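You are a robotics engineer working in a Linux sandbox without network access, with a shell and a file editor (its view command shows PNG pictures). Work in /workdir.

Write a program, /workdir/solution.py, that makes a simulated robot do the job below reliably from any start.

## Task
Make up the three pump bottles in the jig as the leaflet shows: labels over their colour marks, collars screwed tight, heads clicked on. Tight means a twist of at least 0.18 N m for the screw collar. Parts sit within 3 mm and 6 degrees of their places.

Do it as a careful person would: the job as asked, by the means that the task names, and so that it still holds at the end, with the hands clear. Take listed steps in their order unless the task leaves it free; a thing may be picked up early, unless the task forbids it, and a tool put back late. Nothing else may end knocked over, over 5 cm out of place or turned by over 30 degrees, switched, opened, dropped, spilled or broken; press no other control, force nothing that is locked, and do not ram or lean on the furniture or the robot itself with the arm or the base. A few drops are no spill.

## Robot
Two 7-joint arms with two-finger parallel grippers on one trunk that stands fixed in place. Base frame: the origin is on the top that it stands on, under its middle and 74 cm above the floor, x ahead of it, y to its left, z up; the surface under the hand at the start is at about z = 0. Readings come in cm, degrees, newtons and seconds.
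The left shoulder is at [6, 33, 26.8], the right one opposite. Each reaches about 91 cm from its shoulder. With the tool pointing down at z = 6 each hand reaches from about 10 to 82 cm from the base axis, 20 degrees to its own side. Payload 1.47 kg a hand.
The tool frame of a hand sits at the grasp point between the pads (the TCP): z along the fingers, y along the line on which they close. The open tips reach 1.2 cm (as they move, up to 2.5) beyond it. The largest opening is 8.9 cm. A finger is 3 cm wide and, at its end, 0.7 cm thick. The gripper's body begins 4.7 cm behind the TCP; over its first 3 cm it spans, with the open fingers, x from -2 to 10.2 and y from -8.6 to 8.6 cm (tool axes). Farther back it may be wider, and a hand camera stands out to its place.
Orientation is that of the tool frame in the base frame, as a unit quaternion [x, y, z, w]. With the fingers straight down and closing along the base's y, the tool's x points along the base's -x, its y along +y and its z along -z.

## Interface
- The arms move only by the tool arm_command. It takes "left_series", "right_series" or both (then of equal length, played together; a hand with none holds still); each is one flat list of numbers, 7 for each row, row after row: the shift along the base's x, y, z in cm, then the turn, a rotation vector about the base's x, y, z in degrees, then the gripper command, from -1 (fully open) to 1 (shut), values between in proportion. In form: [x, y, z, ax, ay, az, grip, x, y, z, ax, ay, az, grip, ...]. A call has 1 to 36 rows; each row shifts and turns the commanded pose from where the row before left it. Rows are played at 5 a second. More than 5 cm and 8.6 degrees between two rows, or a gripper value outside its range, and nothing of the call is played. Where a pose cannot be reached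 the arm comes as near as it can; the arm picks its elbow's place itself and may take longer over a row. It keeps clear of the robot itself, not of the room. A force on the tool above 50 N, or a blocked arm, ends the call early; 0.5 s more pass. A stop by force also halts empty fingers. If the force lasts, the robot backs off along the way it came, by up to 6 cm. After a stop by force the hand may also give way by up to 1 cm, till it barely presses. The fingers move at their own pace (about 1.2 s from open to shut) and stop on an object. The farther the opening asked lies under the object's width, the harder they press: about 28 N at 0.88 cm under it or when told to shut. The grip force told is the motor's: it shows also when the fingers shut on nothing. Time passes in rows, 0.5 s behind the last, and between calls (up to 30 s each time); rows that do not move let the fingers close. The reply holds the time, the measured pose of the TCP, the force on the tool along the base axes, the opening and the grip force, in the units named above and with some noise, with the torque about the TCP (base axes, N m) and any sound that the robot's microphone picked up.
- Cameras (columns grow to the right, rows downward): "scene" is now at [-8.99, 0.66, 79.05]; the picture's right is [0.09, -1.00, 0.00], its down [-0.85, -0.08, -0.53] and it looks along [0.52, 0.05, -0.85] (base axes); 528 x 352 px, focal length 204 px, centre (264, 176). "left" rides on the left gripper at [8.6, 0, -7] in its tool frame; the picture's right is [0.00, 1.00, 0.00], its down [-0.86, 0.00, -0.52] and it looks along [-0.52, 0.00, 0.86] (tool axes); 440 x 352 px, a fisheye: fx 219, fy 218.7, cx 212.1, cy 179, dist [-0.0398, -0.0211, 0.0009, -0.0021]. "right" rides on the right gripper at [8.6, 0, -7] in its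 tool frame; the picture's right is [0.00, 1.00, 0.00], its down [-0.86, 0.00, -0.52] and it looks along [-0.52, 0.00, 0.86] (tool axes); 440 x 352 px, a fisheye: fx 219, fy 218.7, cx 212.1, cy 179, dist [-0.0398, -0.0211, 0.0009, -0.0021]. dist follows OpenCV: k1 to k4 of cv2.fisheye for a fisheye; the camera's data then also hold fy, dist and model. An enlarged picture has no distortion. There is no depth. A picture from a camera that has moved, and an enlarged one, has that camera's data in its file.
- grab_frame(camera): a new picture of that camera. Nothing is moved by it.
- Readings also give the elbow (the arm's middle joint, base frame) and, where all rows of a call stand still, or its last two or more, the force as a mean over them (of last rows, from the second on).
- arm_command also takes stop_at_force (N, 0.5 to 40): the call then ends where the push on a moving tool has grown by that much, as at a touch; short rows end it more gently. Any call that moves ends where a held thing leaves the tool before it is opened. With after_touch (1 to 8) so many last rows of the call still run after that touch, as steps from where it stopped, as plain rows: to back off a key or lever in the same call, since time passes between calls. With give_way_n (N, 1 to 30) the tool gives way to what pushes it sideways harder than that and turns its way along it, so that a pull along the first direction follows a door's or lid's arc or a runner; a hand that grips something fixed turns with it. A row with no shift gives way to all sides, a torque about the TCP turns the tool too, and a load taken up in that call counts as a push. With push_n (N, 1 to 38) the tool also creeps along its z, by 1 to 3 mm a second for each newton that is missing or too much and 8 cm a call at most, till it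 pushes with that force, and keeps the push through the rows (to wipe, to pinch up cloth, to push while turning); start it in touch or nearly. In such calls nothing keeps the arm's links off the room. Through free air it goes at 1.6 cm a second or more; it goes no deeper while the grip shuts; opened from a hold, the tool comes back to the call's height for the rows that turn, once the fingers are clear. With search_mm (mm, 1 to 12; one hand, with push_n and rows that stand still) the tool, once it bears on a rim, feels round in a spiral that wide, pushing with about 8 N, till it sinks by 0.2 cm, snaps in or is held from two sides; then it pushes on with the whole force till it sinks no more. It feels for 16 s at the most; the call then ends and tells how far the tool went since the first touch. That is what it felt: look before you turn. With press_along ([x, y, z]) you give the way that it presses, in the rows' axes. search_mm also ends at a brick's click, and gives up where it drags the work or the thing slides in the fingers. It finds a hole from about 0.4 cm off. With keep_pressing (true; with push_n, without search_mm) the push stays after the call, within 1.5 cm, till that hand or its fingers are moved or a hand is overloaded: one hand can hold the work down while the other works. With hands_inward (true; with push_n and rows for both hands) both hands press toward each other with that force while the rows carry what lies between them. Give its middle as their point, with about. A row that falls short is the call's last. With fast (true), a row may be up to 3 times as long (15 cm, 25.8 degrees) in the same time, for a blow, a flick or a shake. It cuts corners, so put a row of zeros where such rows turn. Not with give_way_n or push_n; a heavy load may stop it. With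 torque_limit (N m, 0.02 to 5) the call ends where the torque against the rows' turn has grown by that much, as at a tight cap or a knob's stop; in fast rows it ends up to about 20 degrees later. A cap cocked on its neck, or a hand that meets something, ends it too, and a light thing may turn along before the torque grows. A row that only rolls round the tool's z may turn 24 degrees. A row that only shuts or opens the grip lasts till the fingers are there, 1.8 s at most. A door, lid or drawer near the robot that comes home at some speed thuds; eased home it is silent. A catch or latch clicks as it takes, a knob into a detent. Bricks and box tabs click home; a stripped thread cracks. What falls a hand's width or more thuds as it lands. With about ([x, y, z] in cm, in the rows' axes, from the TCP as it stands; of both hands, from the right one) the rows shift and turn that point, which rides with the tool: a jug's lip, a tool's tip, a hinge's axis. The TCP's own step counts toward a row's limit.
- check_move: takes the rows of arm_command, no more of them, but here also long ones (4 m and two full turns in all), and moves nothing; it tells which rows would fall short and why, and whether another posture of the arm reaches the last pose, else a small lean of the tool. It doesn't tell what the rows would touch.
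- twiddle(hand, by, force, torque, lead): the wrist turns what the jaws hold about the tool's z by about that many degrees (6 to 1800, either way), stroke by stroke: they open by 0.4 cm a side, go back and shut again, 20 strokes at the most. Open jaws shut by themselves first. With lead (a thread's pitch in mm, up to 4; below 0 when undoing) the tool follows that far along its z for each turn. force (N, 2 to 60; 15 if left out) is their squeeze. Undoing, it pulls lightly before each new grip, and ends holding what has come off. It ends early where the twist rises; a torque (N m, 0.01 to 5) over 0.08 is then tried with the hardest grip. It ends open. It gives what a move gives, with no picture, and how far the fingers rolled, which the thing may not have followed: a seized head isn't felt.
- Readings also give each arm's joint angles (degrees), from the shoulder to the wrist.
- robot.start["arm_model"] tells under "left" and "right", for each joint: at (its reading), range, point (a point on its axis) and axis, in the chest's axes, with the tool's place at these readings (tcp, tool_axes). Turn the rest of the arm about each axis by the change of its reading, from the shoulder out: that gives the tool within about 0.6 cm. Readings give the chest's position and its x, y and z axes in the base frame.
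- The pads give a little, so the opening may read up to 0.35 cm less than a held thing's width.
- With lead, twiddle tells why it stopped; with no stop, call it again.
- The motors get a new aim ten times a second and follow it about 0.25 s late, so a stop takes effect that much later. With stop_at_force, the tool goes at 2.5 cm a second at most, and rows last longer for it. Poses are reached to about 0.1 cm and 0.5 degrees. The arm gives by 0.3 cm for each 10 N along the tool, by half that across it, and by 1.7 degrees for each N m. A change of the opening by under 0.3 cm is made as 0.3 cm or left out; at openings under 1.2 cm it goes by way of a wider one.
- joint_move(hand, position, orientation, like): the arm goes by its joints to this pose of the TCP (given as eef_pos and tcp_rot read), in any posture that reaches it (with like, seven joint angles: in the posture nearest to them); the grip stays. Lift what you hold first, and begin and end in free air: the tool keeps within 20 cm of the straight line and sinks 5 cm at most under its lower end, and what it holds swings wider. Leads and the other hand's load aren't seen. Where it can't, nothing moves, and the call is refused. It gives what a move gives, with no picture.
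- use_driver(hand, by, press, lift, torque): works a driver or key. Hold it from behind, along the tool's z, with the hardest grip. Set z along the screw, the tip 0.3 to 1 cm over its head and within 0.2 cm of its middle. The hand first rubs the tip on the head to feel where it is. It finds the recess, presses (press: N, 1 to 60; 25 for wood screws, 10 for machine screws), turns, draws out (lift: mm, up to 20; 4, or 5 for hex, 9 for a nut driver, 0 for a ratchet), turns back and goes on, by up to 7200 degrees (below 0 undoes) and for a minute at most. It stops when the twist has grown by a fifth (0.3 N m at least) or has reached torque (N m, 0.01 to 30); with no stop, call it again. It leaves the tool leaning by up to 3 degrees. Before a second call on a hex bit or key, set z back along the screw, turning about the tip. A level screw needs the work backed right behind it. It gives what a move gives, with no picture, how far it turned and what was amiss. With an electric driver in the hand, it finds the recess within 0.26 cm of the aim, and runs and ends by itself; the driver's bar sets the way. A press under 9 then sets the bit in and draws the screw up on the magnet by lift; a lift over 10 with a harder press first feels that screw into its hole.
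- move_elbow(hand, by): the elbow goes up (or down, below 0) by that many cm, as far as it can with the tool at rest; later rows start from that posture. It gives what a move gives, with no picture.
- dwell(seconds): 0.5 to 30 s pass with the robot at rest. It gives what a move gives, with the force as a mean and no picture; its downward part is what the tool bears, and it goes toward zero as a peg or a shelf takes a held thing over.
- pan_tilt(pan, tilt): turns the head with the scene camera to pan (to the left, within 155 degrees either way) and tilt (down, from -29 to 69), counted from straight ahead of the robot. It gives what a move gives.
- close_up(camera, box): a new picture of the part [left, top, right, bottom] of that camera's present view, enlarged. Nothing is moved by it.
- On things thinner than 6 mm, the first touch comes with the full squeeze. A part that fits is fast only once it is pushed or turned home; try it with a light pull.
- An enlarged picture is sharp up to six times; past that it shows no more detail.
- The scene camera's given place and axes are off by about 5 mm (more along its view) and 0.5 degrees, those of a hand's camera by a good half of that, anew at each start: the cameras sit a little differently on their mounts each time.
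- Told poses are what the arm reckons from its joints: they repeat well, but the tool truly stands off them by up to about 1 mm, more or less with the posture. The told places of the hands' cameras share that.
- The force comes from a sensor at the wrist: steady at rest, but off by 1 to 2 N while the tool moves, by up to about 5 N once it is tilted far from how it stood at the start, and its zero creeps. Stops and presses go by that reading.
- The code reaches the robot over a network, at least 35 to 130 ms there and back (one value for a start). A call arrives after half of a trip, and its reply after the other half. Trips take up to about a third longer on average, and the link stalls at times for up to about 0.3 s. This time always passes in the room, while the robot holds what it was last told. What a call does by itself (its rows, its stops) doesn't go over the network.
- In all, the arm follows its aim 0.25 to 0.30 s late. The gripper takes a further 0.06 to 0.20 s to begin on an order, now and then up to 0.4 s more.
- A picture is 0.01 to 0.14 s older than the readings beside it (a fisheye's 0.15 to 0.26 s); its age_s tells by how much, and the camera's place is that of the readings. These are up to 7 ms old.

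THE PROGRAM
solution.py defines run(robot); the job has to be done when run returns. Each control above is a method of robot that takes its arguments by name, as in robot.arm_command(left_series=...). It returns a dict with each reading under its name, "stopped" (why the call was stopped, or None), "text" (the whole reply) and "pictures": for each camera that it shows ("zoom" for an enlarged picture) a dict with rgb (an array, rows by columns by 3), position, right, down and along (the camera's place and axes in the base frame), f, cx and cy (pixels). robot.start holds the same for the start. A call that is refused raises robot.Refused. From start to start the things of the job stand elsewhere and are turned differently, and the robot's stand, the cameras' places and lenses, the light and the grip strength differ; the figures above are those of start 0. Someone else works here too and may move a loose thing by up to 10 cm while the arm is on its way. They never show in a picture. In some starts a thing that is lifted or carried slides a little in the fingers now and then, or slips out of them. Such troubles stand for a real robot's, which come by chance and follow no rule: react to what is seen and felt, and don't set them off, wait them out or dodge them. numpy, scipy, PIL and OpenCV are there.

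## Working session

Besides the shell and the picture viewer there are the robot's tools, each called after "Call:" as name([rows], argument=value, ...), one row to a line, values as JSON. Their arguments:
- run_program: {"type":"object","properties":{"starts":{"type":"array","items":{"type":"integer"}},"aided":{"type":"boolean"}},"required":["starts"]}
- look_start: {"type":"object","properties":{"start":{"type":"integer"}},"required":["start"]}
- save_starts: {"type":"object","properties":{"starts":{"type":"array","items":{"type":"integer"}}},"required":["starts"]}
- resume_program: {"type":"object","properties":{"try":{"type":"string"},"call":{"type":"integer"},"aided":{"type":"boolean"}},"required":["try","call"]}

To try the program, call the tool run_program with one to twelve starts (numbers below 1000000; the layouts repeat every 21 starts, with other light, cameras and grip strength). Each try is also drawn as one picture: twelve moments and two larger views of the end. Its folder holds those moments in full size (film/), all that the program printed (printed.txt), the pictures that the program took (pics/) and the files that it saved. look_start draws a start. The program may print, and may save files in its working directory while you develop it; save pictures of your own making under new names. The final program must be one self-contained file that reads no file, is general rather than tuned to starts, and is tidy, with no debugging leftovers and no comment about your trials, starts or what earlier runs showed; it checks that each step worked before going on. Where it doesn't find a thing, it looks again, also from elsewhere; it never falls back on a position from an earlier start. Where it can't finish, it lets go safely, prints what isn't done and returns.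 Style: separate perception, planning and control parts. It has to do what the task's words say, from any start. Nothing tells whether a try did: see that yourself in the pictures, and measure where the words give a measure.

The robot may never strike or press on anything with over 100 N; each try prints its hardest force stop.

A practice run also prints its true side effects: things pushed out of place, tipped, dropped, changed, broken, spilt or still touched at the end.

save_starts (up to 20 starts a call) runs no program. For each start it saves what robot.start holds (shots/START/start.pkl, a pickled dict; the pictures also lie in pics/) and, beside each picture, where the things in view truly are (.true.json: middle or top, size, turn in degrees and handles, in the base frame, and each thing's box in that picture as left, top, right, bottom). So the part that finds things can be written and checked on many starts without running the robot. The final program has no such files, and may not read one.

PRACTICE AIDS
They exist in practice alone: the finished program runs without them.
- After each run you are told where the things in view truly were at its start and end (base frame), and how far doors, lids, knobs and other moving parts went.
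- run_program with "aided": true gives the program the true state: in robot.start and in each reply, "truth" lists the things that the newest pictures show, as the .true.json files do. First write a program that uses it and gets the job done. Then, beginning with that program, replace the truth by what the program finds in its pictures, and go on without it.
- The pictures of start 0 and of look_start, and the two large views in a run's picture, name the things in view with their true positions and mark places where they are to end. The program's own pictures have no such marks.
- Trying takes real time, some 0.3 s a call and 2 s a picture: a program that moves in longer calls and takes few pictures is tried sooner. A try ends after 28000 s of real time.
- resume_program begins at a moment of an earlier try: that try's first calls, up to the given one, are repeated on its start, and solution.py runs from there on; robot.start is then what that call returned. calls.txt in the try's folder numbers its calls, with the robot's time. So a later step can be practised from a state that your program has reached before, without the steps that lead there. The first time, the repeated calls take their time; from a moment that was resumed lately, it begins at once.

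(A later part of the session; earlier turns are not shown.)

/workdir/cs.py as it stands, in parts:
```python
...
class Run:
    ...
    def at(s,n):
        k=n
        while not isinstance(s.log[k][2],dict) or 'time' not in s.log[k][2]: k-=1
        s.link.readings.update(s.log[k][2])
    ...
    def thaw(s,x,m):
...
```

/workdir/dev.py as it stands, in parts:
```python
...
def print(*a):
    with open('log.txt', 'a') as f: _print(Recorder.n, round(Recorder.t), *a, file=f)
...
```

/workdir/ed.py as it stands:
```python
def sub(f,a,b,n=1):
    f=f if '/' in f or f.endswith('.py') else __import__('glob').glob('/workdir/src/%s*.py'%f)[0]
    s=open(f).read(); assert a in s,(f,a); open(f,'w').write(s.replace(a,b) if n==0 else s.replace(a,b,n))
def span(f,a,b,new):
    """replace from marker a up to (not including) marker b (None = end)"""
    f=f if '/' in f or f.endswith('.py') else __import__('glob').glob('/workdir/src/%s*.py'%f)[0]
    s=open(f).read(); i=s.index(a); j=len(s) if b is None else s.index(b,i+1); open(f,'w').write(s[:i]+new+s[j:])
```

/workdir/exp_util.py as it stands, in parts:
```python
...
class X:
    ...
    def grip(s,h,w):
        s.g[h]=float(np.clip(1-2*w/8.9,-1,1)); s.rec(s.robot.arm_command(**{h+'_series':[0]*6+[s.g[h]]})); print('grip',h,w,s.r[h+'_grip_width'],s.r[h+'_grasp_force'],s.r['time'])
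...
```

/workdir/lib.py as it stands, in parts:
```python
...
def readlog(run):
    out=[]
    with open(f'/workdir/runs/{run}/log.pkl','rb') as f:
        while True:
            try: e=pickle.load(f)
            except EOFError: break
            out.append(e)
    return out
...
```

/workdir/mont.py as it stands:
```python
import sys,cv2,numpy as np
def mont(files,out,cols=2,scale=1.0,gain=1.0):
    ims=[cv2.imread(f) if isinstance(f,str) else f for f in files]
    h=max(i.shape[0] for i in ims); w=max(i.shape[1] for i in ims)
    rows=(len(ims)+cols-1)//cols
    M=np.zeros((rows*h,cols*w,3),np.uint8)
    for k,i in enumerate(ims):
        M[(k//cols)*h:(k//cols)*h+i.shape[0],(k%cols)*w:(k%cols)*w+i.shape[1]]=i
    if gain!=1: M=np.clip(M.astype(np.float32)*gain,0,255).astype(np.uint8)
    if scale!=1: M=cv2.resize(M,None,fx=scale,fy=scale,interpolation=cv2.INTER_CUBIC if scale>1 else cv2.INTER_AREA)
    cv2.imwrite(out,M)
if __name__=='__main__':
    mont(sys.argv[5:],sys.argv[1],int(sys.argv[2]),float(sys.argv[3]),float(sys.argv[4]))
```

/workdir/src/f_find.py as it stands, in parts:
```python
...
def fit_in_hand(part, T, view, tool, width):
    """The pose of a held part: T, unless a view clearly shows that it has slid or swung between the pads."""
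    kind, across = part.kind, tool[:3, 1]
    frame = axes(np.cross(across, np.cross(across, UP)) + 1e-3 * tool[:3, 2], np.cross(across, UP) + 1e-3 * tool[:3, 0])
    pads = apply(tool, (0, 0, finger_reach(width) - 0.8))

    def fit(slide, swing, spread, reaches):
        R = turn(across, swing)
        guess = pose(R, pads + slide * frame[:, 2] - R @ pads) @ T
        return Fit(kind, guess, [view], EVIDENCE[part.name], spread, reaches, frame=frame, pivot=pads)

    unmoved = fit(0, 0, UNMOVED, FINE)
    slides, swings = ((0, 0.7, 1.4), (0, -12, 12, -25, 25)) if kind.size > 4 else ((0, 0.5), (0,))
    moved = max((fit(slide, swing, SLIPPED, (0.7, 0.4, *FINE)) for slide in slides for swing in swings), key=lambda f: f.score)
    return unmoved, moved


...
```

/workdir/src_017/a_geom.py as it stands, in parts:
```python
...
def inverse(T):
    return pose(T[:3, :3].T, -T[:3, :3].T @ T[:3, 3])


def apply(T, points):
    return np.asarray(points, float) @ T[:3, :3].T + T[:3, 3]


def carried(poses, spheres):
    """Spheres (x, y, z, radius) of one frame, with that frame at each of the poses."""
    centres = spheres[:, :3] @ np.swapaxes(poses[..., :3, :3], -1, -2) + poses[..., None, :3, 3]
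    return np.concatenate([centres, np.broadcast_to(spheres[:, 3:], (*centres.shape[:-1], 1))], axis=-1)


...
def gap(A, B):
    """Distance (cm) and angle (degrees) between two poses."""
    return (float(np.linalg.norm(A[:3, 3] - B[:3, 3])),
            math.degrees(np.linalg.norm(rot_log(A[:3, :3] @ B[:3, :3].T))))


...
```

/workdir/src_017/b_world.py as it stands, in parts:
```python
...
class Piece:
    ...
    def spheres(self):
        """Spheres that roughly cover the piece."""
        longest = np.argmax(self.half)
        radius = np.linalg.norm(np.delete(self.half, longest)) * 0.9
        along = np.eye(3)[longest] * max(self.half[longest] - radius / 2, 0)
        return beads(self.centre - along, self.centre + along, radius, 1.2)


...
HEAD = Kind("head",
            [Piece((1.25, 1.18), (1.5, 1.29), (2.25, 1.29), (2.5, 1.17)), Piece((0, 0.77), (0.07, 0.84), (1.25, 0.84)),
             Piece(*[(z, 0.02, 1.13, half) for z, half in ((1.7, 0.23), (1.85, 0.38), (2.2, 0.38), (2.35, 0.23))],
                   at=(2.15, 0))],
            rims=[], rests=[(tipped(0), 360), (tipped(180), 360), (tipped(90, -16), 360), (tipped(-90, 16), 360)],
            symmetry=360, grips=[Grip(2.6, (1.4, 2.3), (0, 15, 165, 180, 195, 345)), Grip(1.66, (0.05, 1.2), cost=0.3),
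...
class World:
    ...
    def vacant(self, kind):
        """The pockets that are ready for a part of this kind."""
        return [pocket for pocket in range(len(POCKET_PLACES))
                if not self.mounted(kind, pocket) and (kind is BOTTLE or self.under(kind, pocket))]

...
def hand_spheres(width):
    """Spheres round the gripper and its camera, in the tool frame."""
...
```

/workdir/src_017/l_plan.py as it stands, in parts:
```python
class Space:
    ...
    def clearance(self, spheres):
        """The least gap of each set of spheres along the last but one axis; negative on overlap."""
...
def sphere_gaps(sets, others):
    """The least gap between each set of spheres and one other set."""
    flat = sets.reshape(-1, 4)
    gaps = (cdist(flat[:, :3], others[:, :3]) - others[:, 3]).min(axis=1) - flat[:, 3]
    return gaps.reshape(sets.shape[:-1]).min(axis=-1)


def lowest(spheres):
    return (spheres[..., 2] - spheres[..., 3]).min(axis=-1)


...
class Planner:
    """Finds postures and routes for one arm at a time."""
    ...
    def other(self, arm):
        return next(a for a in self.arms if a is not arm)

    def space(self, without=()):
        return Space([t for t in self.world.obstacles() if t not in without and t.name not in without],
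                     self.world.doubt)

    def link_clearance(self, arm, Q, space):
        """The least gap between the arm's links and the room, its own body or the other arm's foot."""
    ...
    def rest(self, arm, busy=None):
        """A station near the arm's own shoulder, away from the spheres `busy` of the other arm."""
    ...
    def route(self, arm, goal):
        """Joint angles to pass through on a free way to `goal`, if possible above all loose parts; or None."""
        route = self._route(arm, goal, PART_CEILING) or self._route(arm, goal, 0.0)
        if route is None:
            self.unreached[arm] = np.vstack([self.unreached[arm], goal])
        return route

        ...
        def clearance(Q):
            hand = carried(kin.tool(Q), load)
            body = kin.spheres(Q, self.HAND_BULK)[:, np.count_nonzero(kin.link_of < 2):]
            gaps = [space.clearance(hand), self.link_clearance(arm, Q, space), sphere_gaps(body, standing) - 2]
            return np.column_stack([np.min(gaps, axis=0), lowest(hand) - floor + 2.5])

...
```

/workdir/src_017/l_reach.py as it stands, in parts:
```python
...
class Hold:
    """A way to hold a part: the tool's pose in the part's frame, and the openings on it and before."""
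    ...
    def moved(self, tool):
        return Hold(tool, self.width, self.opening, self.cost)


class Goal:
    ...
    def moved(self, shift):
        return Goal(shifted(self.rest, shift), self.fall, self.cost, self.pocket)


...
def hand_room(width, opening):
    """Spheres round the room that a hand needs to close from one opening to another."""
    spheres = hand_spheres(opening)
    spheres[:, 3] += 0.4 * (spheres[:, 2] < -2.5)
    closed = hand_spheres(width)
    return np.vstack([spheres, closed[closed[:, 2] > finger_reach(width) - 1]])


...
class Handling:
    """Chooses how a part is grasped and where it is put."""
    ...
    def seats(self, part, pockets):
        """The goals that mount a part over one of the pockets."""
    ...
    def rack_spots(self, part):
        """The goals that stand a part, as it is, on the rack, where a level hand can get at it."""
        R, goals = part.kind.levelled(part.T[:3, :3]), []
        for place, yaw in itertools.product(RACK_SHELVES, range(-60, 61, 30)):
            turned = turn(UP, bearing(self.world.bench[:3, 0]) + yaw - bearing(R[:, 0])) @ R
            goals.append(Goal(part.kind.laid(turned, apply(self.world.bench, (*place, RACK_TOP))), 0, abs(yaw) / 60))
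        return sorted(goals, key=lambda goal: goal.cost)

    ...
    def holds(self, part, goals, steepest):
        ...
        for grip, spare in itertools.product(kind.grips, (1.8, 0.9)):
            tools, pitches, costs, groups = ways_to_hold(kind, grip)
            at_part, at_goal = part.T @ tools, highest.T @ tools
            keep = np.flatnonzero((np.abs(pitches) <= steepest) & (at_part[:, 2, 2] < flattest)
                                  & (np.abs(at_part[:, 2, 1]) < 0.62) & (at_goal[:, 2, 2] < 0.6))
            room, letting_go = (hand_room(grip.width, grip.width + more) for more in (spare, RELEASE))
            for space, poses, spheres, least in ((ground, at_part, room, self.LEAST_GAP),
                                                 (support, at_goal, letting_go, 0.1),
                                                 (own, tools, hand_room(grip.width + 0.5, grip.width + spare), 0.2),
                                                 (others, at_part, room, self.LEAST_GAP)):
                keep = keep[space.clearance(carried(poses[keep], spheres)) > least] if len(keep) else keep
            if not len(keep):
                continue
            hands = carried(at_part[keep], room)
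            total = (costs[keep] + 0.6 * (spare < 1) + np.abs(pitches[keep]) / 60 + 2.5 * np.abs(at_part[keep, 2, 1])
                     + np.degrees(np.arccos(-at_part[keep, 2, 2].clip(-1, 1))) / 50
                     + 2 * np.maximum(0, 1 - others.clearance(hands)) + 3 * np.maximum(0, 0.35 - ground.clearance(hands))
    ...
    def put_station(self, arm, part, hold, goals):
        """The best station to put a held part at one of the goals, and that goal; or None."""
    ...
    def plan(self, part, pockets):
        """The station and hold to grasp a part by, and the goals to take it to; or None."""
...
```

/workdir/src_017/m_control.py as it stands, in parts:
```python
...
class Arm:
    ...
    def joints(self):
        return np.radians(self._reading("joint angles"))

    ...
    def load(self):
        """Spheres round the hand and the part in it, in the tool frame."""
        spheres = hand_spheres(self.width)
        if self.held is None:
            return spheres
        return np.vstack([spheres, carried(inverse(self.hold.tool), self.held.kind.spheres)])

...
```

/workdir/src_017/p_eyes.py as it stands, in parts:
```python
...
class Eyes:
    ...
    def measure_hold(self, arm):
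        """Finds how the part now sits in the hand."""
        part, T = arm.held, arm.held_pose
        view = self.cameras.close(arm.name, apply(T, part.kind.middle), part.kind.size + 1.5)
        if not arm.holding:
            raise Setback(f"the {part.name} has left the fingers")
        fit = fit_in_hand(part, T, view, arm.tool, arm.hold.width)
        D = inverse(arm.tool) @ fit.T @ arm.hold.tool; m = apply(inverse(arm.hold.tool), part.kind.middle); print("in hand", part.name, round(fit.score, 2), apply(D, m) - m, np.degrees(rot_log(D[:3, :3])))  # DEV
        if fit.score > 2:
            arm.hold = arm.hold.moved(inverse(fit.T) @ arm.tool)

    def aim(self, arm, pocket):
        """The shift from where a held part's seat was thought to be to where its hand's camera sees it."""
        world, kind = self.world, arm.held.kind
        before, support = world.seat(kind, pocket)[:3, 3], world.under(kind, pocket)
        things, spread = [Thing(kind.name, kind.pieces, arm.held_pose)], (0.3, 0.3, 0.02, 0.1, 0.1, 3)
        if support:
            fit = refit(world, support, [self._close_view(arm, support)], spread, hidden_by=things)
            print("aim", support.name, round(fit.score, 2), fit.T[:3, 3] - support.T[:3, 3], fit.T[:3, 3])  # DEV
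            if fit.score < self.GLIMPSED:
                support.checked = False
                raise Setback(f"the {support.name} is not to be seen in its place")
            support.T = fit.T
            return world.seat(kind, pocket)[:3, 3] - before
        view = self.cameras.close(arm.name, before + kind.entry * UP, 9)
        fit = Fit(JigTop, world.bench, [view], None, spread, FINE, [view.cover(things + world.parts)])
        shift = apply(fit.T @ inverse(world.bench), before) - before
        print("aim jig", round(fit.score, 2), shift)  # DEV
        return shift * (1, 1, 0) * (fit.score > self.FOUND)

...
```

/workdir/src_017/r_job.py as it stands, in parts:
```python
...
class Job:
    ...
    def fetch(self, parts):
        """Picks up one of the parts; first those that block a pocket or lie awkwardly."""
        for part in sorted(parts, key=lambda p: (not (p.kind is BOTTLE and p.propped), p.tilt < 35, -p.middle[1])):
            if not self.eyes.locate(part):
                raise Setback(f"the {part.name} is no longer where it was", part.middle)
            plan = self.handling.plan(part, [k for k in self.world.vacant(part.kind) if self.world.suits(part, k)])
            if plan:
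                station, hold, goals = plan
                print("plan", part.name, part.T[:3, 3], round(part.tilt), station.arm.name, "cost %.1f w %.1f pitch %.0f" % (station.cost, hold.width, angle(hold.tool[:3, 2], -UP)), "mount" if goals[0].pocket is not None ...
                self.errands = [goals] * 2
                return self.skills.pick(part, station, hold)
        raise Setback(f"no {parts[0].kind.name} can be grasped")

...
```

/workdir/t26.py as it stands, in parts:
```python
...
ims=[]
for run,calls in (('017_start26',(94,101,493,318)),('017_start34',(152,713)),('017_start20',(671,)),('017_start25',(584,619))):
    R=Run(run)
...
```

```bash
cd /workdir && python3 - <<'EOF'
from ed import *
sub('f_','''    return unmoved, moved
''','''    return moved.T if moved.score > max(unmoved.score + 0.12, 0.3) else T
''')
span('p_','        fit = fit_in_hand(part, T, view','    def aim(','''        found = fit_in_hand(part, T, view, arm.tool, arm.hold.width)
        if found is not T: print("in hand", part.name, apply(found, part.kind.middle) - apply(T, part.kind.middle), gap(found, T)[1])  # DEV
        arm.hold = arm.hold.moved(inverse(found) @ arm.tool)

''')
sub('l_reach','(own, tools, hand_room(grip.width + 0.5, grip.width + spare), 0.2),','(own, tools, hand_spheres(grip.width + 0.5), 0.2),')
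EOF
cat >> cs.py <<'EOF'
def state(run,call):
    """planner state at a call of a run"""
    R=Run(run); w=None; held=None
    for n,c,a,k in R.raw:
        if c<=call and n in('refit','measure','candidates'): w=(c,a)
        if c<=call and n=='fit_in_hand': held=(c,a)
    a=R.thaw(w[1],{}); world=a[0]; h=R.thaw(held[1],{}) if held else None
    R.at(call); pl=Planner(world,R.arms)
    if h and call-held[0]<12:
        part,T,v,tool,wd=h; arm=R.cams.arms[v.camera.name]
        if abs(arm.width-wd)<.4:
            arm.held,arm.hold=part,Hold(inverse(T)@tool,wd,wd+1.8,0)
            world.parts=[p for p in world.parts if not(p.name==part.name and np.allclose(p.T,part.T))]
    return R,world,pl,Handling(pl)
EOF
cat > t29.py <<'EOF'
from cs import *
np.set_printoptions(precision=0,suppress=True,linewidth=200)
for run,call in (('017_start34',713),('017_start25',619),('017_start23',837),('017_start26',937),('017_start40',582)):
    R,w,pl,H=state(run,call); arm=next((a for a in R.arms if a.held),None)
    if not arm: print(run,'none'); continue
    o=pl.other(arm)
    st,goal=H.put_station(arm,arm.held,arm.hold,H.seats(arm.held,w.vacant(HEAD)))
    busy=arm.kin.spheres(st.trace[::2],Planner.HAND_BULK).reshape(-1,4)
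    print(run,arm.name,'cost %.1f'%st.cost,np.degrees(st.trace[0]),'z',st.poses[1][:3,2].round(2)*100,'x',st.poses[1][:3,0]*100,'foot gap',sphere_gaps(busy[None],o.kin.links[o.kin.link_of<2]),'other',np.degrees(o.joints))
    r=pl.rest(o,busy); print('   rest',r and np.degrees(r.trace[0]), 'now', np.degrees(arm.joints))
EOF
grep -n "no place to wait" runs/017_start*/log.txt | awk -F: '{print $1,$3}' | head -20; python3 t29.py
```

```text
runs/017_start20/log.txt 125 200 Setback
runs/017_start20/log.txt 127 202 Setback
runs/017_start26/log.txt 937 1572 Setback
runs/017_start26/log.txt 939 1574 Setback
runs/017_start34/log.txt 713 1246 Setback
runs/017_start34/log.txt 715 1249 Setback
runs/017_start40/log.txt 579 1083 Setback
runs/017_start40/log.txt 581 1085 Setback
runs/017_start9/log.txt 772 1274 Setback
runs/017_start9/log.txt 779 1285 Setback
runs/017_start9/log.txt 786 1296 Setback
runs/017_start9/log.txt 793 1307 Setback
runs/017_start9/log.txt 800 1317 Setback
runs/017_start9/log.txt 807 1328 Setback
runs/017_start9/log.txt 814 1339 Setback
runs/017_start9/log.txt 815 1344 Giving up
017_start34 left cost 2.4 [  35.   40.   52.  121. -116.  109.  140.] z [100.   0.  -0.] x [  0.   0. 100.] foot gap [8.] other [-16. -54.  -3. 145.  -3.  78.   3.]
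   rest None now [-21.  41.  17.  89.  47. 121.  44.]
017_start25 left cost 1.9 [  1. -13.  14. 161. 117.  78.  29.] z [ 26. -97.   0.] x [   0.    0. -100.] foot gap [38.] other [ 29. -54.  -2. 145.  -3.  78.   3.]
   rest [-16. -54.  -3. 145.  -3.  78.   3.] now [ -48.   34.   29.  114.   51.  101. -143.]
017_start23 right cost 1.8 [ 79.  40. -17.  90. -46. 121. -43.] z [ 26. -97.  -0.] x [   0.    0. -100.] foot gap [14.] other [-20. -54.  -0. 145.  -0.  78.   1.]
   rest [-19. -54.  -0. 145.  -0.  78.   0.] now [ 81.  54. -14.  75. -64. 105. 129.]
017_start26 left cost 2.4 [  82.   20.    2.  121. -107.   78.  -37.] z [ 97. -26.  -0.] x [   0.    0. -100.] foot gap [8.] other [ 10. -37.  -8. 136.  -5.  70.   5.]
   rest None now [ -17.   42.   32.  104.   50.   99. -137.]
017_start40 right cost 2.5 [ 76.  25.   5. 113. -76. 105. -39.] z [ 86. -50.  -0.] x [   0.    0. -100.] foot gap [6.] other [  0. -54.  -0. 145.  -0.  78.   0.]
   rest None now [  45.   39.   32.  107. -129.   82.  139.]
```

```bash
cd /workdir && grep -hE "Setback|Giving|Trying" runs/017_start*/log.txt | cut -d' ' -f3- | sort | uniq -c | sort -rn; awk '/plan head/{f=1} f' runs/017_start29/log.txt | cut -c1-170 | head -30; grep -B3 -A6 "free way" runs/017_start26/log.txt | cut -c1-170;  grep -B8 -A1 "no place" runs/017_start20/log.txt | cut -c1-170; grep -B6 -m1 "no place" runs/017_start9/log.txt | cut -c1-170
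```

```text
     60 Setback: the head cannot be put down as it is held.
     12 Setback: the fingers have not got the head as they should.
      9 Setback: the left arm has no place to wait.
      7 Setback: the hand met something on its way to the head.
      6 Setback: the right arm has no place to wait.
      6 Setback: joint_move was refused: it found no way there; nothing moved.
      6 Giving up: the head cannot be put down as it is held.
      4 Setback: the head is not in its place.
      3 Setback: the left arm finds no free way.
      2 Setback: the head is not where it was.
      2 Setback: the head does not go into its place.
      2 Setback: the collar is not where it was.
      1 Setback: the right hand was stopped in row 9 (right hand): the held thing left the tool; the commanded pose is now the measured one.
      1 Setback: the pink bottle is not where it was.
      1 Setback: the left hand was stopped in row 9 (left hand): the held thing left the tool; the commanded pose is now the measured one.
      1 Setback: the left hand was stopped in row 10 (left hand): the held thing left the tool; the commanded pose is now the measured one.
      1 Setback: the head is no longer where it was.
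      1 Setback: the green bottle is not where it was.
      1 Setback: the green bottle is no longer where it was.
      1 Setback: no camera can be brought to look.
      1 Giving up: the left arm has no place to wait.
      1 Giving up: the hand met something on its way to the head.
      1 Giving up: the fingers have not got the head as they should.
609 1101 plan head [ 16.45 -27.07   2.5 ] 180 left cost 7.0 w 1.7 pitch 162 stage
610 1108 Setback: the left arm finds no free way.
619 1127 locate head (0.59, array([0.55, 0.62]), array([ 16.43, -27.05,   1.25]), 180)
619 1127 plan head [ 16.43 -27.05   2.5 ] 180 left cost 7.0 w 1.7 pitch 162 stage
626 1144 confirm head 0.39 [-0.03  0.02  0.  ] 0.1 [ 16.4  -27.03   2.5 ]
635 1155 grip head 1.66 1.68
638 1158 in hand head 0.0 [ 0.01  0.   -0.03] [ 0.  0. -0.]
642 1166 in hand head 0.67 [-0.12 -0.01  0.07] [-0.23  1.28 -0.64]
646 1172 set down -0.01793492796156748
655 1182 locate head (0.41, array([0.43, 0.39]), array([45.96,  8.4 , 11.56]), 180)
655 1182 plan head [45.96  8.4  12.81] 180 right cost 7.9 w 1.7 pitch 90 mount
662 1198 confirm head 0.59 [ 0.03 -0.06 -0.01] 1.3 [45.99  8.34 12.8 ]
667 1206 grip head 1.66 1.64
670 1208 in hand head 0.78 [ 0.01  0.04 -0.08] [-0.   -2.48 -0.2 ]
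671 1208    REFUSED joint_move it found no way there; nothing moved
671 1208 Setback: joint_move was refused: it found no way there; nothing moved.
673 1210 in hand head 0.68 [ 0.05  0.01 -0.12] [-0.   -1.71  0.  ]
674 1210    REFUSED joint_move it found no way there; nothing moved
674 1210 Setback: joint_move was refused: it found no way there; nothing moved.
676 1212 in hand head 0.71 [ 0.05  0.01 -0.12] [-0.   -1.79  0.01]
676 1212 Setback: the head cannot be put down as it is held.
678 1214 in hand head 0.7 [ 0.06  0.01 -0.12] [-0.   -2.   -0.02]
678 1214 Setback: the head cannot be put down as it is held.
680 1216 in hand head 0.7 [ 0.04  0.01 -0.11] [-0.   -2.35  0.02]
680 1216 Setback: the head cannot be put down as it is held.
682 1218 in hand head 0.69 [ 0.03  0.01 -0.1 ] [-0.   -2.3   0.01]
682 1218 Setback: the head cannot be put down as it is held.
684 1220 in hand head 0.7 [ 0.04  0.01 -0.11] [-0.   -2.3  -0.03]
684 1220 Setback: the head cannot be put down as it is held.
686 1222 in hand head 0.68 [ 0.05  0.01 -0.12] [-0.   -1.81  0.03]
856 1461 confirm head 0.32 [ 0.11  0.09 -0.01] 0.0 [ 28.02 -29.67   3.4 ]
861 1467 grip head 1.66 1.68
864 1471 in hand head 0.73 [-0.08 -0.01  0.07] [ 0.11  2.85 -0.05]
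864 1471 Setback: the left arm finds no free way.
866 1474 in hand head 0.78 [-0.15  0.01  0.16] [ 0.    0.38 -0.07]
866 1474 Setback: the left arm finds no free way.
868 1477 in hand head 0.78 [-0.15  0.01  0.15] [ 0.    0.22 -0.06]
872 1483 in hand head 0.73 [-0.13  0.02  0.13] [ 0.07  1.47 -0.31]
876 1490 set down 0.0013252452070178222
885 1502 locate head (0.55, array([0.56, 0.54]), array([21.95,  1.45,  2.19]), 180)
885 1502 plan head [21.95  1.45  3.44] 180 left cost 5.4 w 1.7 pitch 180 stage
890 1512 confirm head 0.55 [ 0.03 -0.04 -0.01] 1.0 [21.98  1.41  3.43]
96 153 in hand pink bottle 0.78 [-0.1   0.01  0.04] [ 0.02 -1.39  0.15]
99 158 in hand pink bottle 0.93 [-0.09  0.06  0.08] [ 0.01 -0.37  0.06]
103 164 set down 0.07806690378612657
112 177 locate pink bottle (0.64, array([0.6 , 0.67]), array([32.9 , 48.32,  2.23]), 90)
112 177 plan pink bottle [28.44 51.32  2.23] 90 left cost 6.9 w 4.4 pitch 65 stage
117 189 confirm pink bottle 0.8 [ 0.04  0.08 -0.02] 0.2 [28.48 51.4   2.21]
122 196 grip pink bottle 4.4 4.4
125 200 in hand pink bottle 0.82 [-0.03  0.    0.05] [ 0.03 -1.45  0.6 ]
125 200 Setback: the right arm has no place to wait.
127 202 in hand pink bottle 0.86 [-0.03  0.02  0.05] [ 0.03 -1.4   0.35]
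127 202 Setback: the right arm has no place to wait.
129 204 in hand pink bottle 0.87 [-0.04  0.02  0.06] [ 0.03 -1.38  0.34]
750 1242 locate head (0.07, array([0.12, 0.06, 0.05]), array([39.17,  3.39, 18.03]), 1)
750 1242 Setback: the head is not in its place.
760 1258 candidate head 0.59 [19.54 -1.08  1.29] None
766 1267 inspect collar 0 0.87 [ 0.01 -0.08 -0.02] 0.5 66.5
772 1274 locate head (0.69, array([0.67, 0.72]), array([19.46, -1.09,  1.27]), 90)
772 1274 plan head [19.86 -2.28  1.27] 90 right cost 7.7 w 1.7 pitch 45 mount
772 1274 Setback: the left arm has no place to wait.
```

```bash
cd /workdir && cat > t29.py <<'EOF'
from cs import *
np.set_printoptions(precision=1,suppress=True,linewidth=200)
def parts(pl,arm,Q):
    kin,o=arm.kin,pl.other(arm); sp=pl.space(); hand=carried(kin.tool(Q),arm.load()); body=kin.spheres(Q,pl.HAND_BULK)[:,np.count_nonzero(kin.link_of<2):]
    st=o.kin.spheres(o.joints[None],o.load())[0]
    return np.array([sp.clearance(hand),pl.link_clearance(arm,Q,sp),sphere_gaps(body,st)-2,lowest(hand)])
R,w,pl,H=state('017_start26',864); arm=R.arms[0]
st,goal=H.put_station(arm,arm.held,arm.hold,H.rack_spots(arm.held))
print(np.degrees(arm.joints),np.degrees(st.trace[0]),np.degrees(R.arms[1].joints)); print(parts(pl,arm,np.linspace(arm.joints,st.trace[0],15)))
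t=time.time(); r=pl.route(arm,st.trace[0]); print(r and np.degrees(r),time.time()-t)
R,w,pl,H=state('017_start29',610); arm=R.arms[0]
part=[p for p in w.parts if p.kind is HEAD and p.tilt>120][0]; part.T[:3,3]=[16.45,-27.07,2.5]
st,hold,goals=H.plan(part,w.vacant(HEAD))
print(np.degrees(arm.joints),np.degrees(st.trace[0]),np.degrees(R.arms[1].joints)); print(parts(pl,arm,np.linspace(arm.joints,st.trace[0],15)))
t=time.time(); r=pl.route(arm,st.trace[0]); print(r and np.degrees(r),time.time()-t)
EOF
python3 t29.py
```

```text
[  72.9   30.5    3.6   88.2  -20.6   52.  -116.3] [ 55.    2.   -5.1 124.  -21.1  57.6 -73.2] [ 10.2 -37.   -7.7 135.9  -5.4  69.7   5. ]
[[ 2.   0.7  0.1  0.5 -1.7 -0.2  1.1 -0.2  0.3  1.6  3.3  3.7  3.6  3.5  3.3]
 [ 3.7  5.   5.   5.   5.   5.   5.   5.   5.   5.   5.   5.   5.   5.   5. ]
 [ 3.3  4.6  6.   5.9  6.2  6.5  6.9  7.5  8.4  9.5 10.8 12.3 13.9 15.5 17.3]
 [13.1 13.3 13.5 13.6 13.8 13.9 14.  14.  14.1 14.1 14.1 14.  13.9 13.8 13.6]]
None 1.1957921981811523
[-12.  -54.3  -4.6 144.8  -5.   78.2   5.5] [70.7 29.4  2.7 90.3 19.2 60.9 83.3] [ 31.  -48.1  -3.4 130.9  -4.4  66.3   3.7]
[[ 5.   5.   5.   5.   5.   5.   5.   5.   5.   5.   5.   5.   5.   5.   5. ]
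 [ 5.   5.   5.   5.   5.   5.   5.   4.9  5.   5.   5.   5.   5.   5.   3.3]
 [38.9 39.8 40.2 36.7 32.4 27.8 22.8 17.8 13.   8.8  3.7 -1.2 -6.  -1.2  3.3]
 [30.1 30.7 31.1 31.2 31.  30.5 29.8 28.7 27.3 25.5 23.5 21.2 18.7 16.  13. ]]
[[ 23.9 -29.8   4.9 142.8   2.9  43.   11.7]
 [ 59.8  -5.3  14.4 140.7  10.8   7.9  18. ]
 [ 70.7  29.4   2.7  90.3  19.2  60.9  83.3]] 3.193023681640625
```

```bash
cd /workdir && cat t22.py; python3 t22.py 017_start{20,22,33,26,9} | cut -c1-400; grep -E "plan head|touch|fit head|inspect" runs/017_start33/log.txt | awk '$1>520' | cut -c1-150
```

```text
# yaw history of mounted collars (and their inserts)
from lib import *
for run in sys.argv[1:]:
    H={}; log=[e for e in readlog(run) if e[0]!='note']
    for n,(name,kw,r) in enumerate(log):
        if isinstance(r,dict):
            for t in r.get('truth') or []:
                if 'collar' in t['name'] and abs(t['centre'][2]-12.7)<.15:
                    h=H.setdefault(round(t['centre'][1]/2.9),[])
                    if not h or abs(wrap(h[-1][1]-t['yaw']))>1: h.append((n,int(t['yaw'])))
    print(run[4:],list(H.values()))
start20 [[(484, 102)], [(583, 44)], [(636, -127), (771, -129)], [(891, 101)]]
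start22 [[(388, -34)], [(442, 153)], [(525, 3)]]
start33 [[(402, 44)], [(460, -148), (564, -138)], [(515, 83), (516, -109), (753, -111)]]
start26 [[(463, -170), (464, -6), (665, -8)], [(522, 18), (523, -175)], [(593, -46), (785, -48)]]
start9 [[(393, 159), (718, 161)], [(451, -74)], [(508, 94), (613, 92)]]
527 957 inspect collar 1 0.87 [-0.04  0.02 -0.04] 0.2 123.8
527 957 inspect collar 2 0.79 [ 0.09 -0.21 -0.03] 1.0 -4.2
527 957 inspect collar 0 0.73 [-0.01 -0.   -0.02] 0.3 -42.0
533 967 plan head [ 20.7  -26.77  -0.09] 0 left cost 3.1 w 2.6 pitch 0 mount
565 1018 fit head [0. 0.] 3 0.4 [-0.9 -0.4  0.7]
576 1031 head touch 0.4861504972143038
603 1072 plan head [ 33.43 -36.17   0.84] 0 right cost 1.5 w 2.6 pitch 0 mount
629 1107 plan head [ 30.02 -29.47   0.78] 0 left cost 0.9 w 2.6 pitch 0 mount
660 1156 fit head [0. 0.] 3 0.39 [-0.8 -0.3 -0.2]
671 1169 head touch 0.35565023291999154
704 1213 plan head [ 48.09 -41.24   0.84] 0 right cost 1.4 w 2.6 pitch 0 mount
728 1246 fit head [0. 0.] 3 0.48 [-0.3 -0.2 -0.9]
730 1249 fit head [0. 0.] 8 0.27 [-0.3  0.  -0.8]
741 1262 head touch 0.175149968625675
764 1287 inspect head 2 0.81 [ 0.09 -0.14 -0.06] 0.6 -0.2
764 1287 inspect head 1 0.77 [ 0.16 -0.24  0.31] 1.2 -0.1
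764 1287 inspect head 0 0.8 [ 0.06  0.   -0.11] 0.6 0.4
777 1308 head touch 0.08098168826176178
793 1329 inspect head 1 0.8 [ 0.1  -0.04 -0.07] 0.2 -0.2
```

```bash
cd /workdir && cat > t30.py <<'EOF'
from lib import *
run,lo,hi=sys.argv[1],int(sys.argv[2]),int(sys.argv[3]); pat=sys.argv[4]
log=[e for e in readlog(run) if e[0]!='note']
for n in range(lo,hi):
    name,kw,r=log[n]
    if not isinstance(r,dict): print(n,name,r); continue
    h=kw.get('hand') or ('left' if 'left_series' in kw else 'right' if 'right_series' in kw else h if n>lo else 'left')
    print(n,name[:6],h[0],r.get(h+'_eef_pos'),r.get(h+'_force'),r.get(h+'_grip_width'),[(t['name'][-6:],t['centre'],t['yaw'],t['tilt']) for t in r.get('truth') or [] if eval(pat)])
EOF
python3 t30.py 017_start33 556 570 "t['centre'][2]>12 and t['name'][-6:]!='eaflet'" | cut -c1-330
```

```text
556 close_ l None None None [('collar', [39.0, -14.0, 12.7], -148.0, 0), ('p head', [37.8, -14.0, 21.8], -90.0, 0), ('collar', [39.0, -5.5, 12.7], 45.0, 0), ('collar', [39.0, 3.0, 12.7], -109.0, 0)]
557 arm_co l [38.88, -13.93, 24.19] [-1.1, -0.3, 0.1] 2.56 [('collar', [39.0, -14.0, 12.7], -148.0, 0), ('p head', [37.8, -13.9, 21.8], -91.0, 0), ('collar', [39.0, -5.5, 12.7], 45.0, 0), ('collar', [39.0, 3.0, 12.7], -109.0, 0)]
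558 arm_co l [39.01, -13.96, 21.1] [-1.0, -0.3, 0.4] 2.56 [('collar', [39.0, -14.0, 12.7], -148.0, 0), ('p head', [37.9, -14.0, 18.7], -91.0, 0), ('collar', [39.0, -5.5, 12.7], 45.0, 0), ('collar', [39.0, 3.0, 12.7], -109.0, 0)]
559 dwell l [39.0, -13.96, 21.13] [-1.1, -0.3, 0.3] 2.56 [('collar', [39.0, -14.0, 12.7], -148.0, 0), ('p head', [37.9, -14.0, 18.7], -91.0, 0), ('collar', [39.0, -5.5, 12.7], 45.0, 0), ('collar', [39.0, 3.0, 12.7], -109.0, 0)]
560 arm_co l [38.89, -13.96, 20.97] [-1.0, -0.5, 0.3] 2.56 [('collar', [39.0, -14.0, 12.7], -148.0, 0), ('p head', [37.8, -14.0, 18.6], -91.0, 0), ('collar', [39.0, -5.5, 12.7], 45.0, 0), ('collar', [39.0, 3.0, 12.7], -109.0, 0)]
561 dwell l [38.91, -13.96, 20.99] [-0.9, -0.5, 0.4] 2.56 [('collar', [39.0, -14.0, 12.7], -148.0, 0), ('p head', [37.8, -14.0, 18.6], -91.0, 0), ('collar', [39.0, -5.5, 12.7], 45.0, 0), ('collar', [39.0, 3.0, 12.7], -109.0, 0)]
562 arm_co l [38.92, -13.98, 21.11] [-1.0, -0.4, 0.4] 2.56 [('collar', [39.0, -14.0, 12.7], -148.0, 0), ('p head', [37.8, -14.0, 18.7], -91.0, 0), ('collar', [39.0, -5.5, 12.7], 45.0, 0), ('collar', [39.0, 3.0, 12.7], -109.0, 0)]
563 dwell l [38.91, -13.98, 21.09] [-1.0, -0.4, 0.3] 2.56 [('collar', [39.0, -14.0, 12.7], -148.0, 0), ('p head', [37.8, -14.0, 18.7], -91.0, 0), ('collar', [39.0, -5.5, 12.7], 45.0, 0), ('collar', [39.0, 3.0, 12.7], -109.0, 0)]
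564 arm_co l [38.98, -13.96, 20.11] [-1.0, -0.5, 0.7] 2.56 [('collar', [38.9, -14.0, 12.7], -138.0, 0), ('p head', [37.9, -14.0, 17.7], -91.0, 0), ('collar', [39.0, -5.5, 12.7], 45.0, 0), ('collar', [39.0, 3.0, 12.7], -109.0, 0)]
565 dwell l [38.89, -13.99, 20.12] [-0.9, -0.4, 0.7] 2.56 [('collar', [38.8, -14.0, 12.7], -138.0, 1), ('p head', [37.8, -14.0, 17.7], -91.0, 0), ('collar', [39.0, -5.5, 12.7], 45.0, 0), ('collar', [39.0, 3.0, 12.7], -109.0, 0)]
566 arm_co l [38.89, -13.99, 20.11] [-1.1, -0.4, 0.2] 3.46 [('collar', [38.9, -14.0, 12.7], -138.0, 0), ('p head', [38.0, -14.0, 17.7], -91.0, 0), ('collar', [39.0, -5.5, 12.7], 45.0, 0), ('collar', [39.0, 3.0, 12.7], -109.0, 0)]
567 arm_co l [38.83, -13.96, 22.56] [-1.1, -0.4, 0.0] 3.46 [('collar', [38.9, -14.0, 12.7], -138.0, 0), ('p head', [38.0, -14.0, 17.7], -91.0, 0), ('collar', [39.0, -5.5, 12.7], 45.0, 0), ('collar', [39.0, 3.0, 12.7], -109.0, 0)]
568 arm_co l [38.97, -13.95, 24.51] [-1.3, -0.2, 0.2] 3.46 [('collar', [38.9, -14.0, 12.7], -138.0, 0), ('p head', [38.0, -14.0, 17.7], -91.0, 0), ('collar', [39.0, -5.5, 12.7], 45.0, 0), ('collar', [39.0, 3.0, 12.7], -109.0, 0)]
569 joint_ l [38.88, -13.88, 27.77] [-1.3, -0.4, -0.3] 3.46 [('collar', [38.9, -14.0, 12.7], -138.0, 0), ('p head', [38.0, -14.0, 17.7], -91.0, 0), ('collar', [39.0, -5.5, 12.7], 45.0, 0), ('collar', [39.0, 3.0, 12.7], -109.0, 0)]
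```

```bash
cd /workdir && python3 - <<'EOF'
from lib import *
import collections
C=collections.Counter()
for run in ('017_start20','017_start26','017_start34','017_start9','017_start23'):
    log=[e for e in readlog(run) if e[0]!='note']
    for n,(name,kw,r) in enumerate(log):
        if isinstance(r,dict) and r.get('heard'): print(run,n,name,repr(r['heard']),[l for l in r['text'].split('\n') if 'heard' in l], 'next has key:', 'heard' in log[n+1][2])
EOF
cat runs/017_start26/calls.txt | head -3; cat runs/017_start20/printed.txt | tail -5 | cut -c1-300
```

```text
017_start20 707 arm_command 'snap' ['heard: snap'] next has key: False
017_start20 937 arm_command 'snap' ['heard: snap'] next has key: False
017_start20 954 arm_command 'snap' ['heard: snap'] next has key: False
017_start26 664 arm_command 'snap' ['heard: snap'] next has key: False
017_start26 746 arm_command 'thud' ['heard: thud'] next has key: False
017_start26 804 arm_command 'snap' ['heard: snap'] next has key: False
017_start34 227 arm_command 'thud' ['heard: thud'] next has key: False
017_start9 580 arm_command 'snap' ['heard: snap'] next has key: False
017_start9 642 arm_command 'snap' ['heard: snap'] next has key: False
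017_start9 729 arm_command 'thud' ['heard: thud'] next has key: False
017_start23 740 arm_command 'thud' ['heard: thud'] next has key: False
1 0.1 s grab_frame
2 4.4 s joint_move
3 6.9 s joint_move
```

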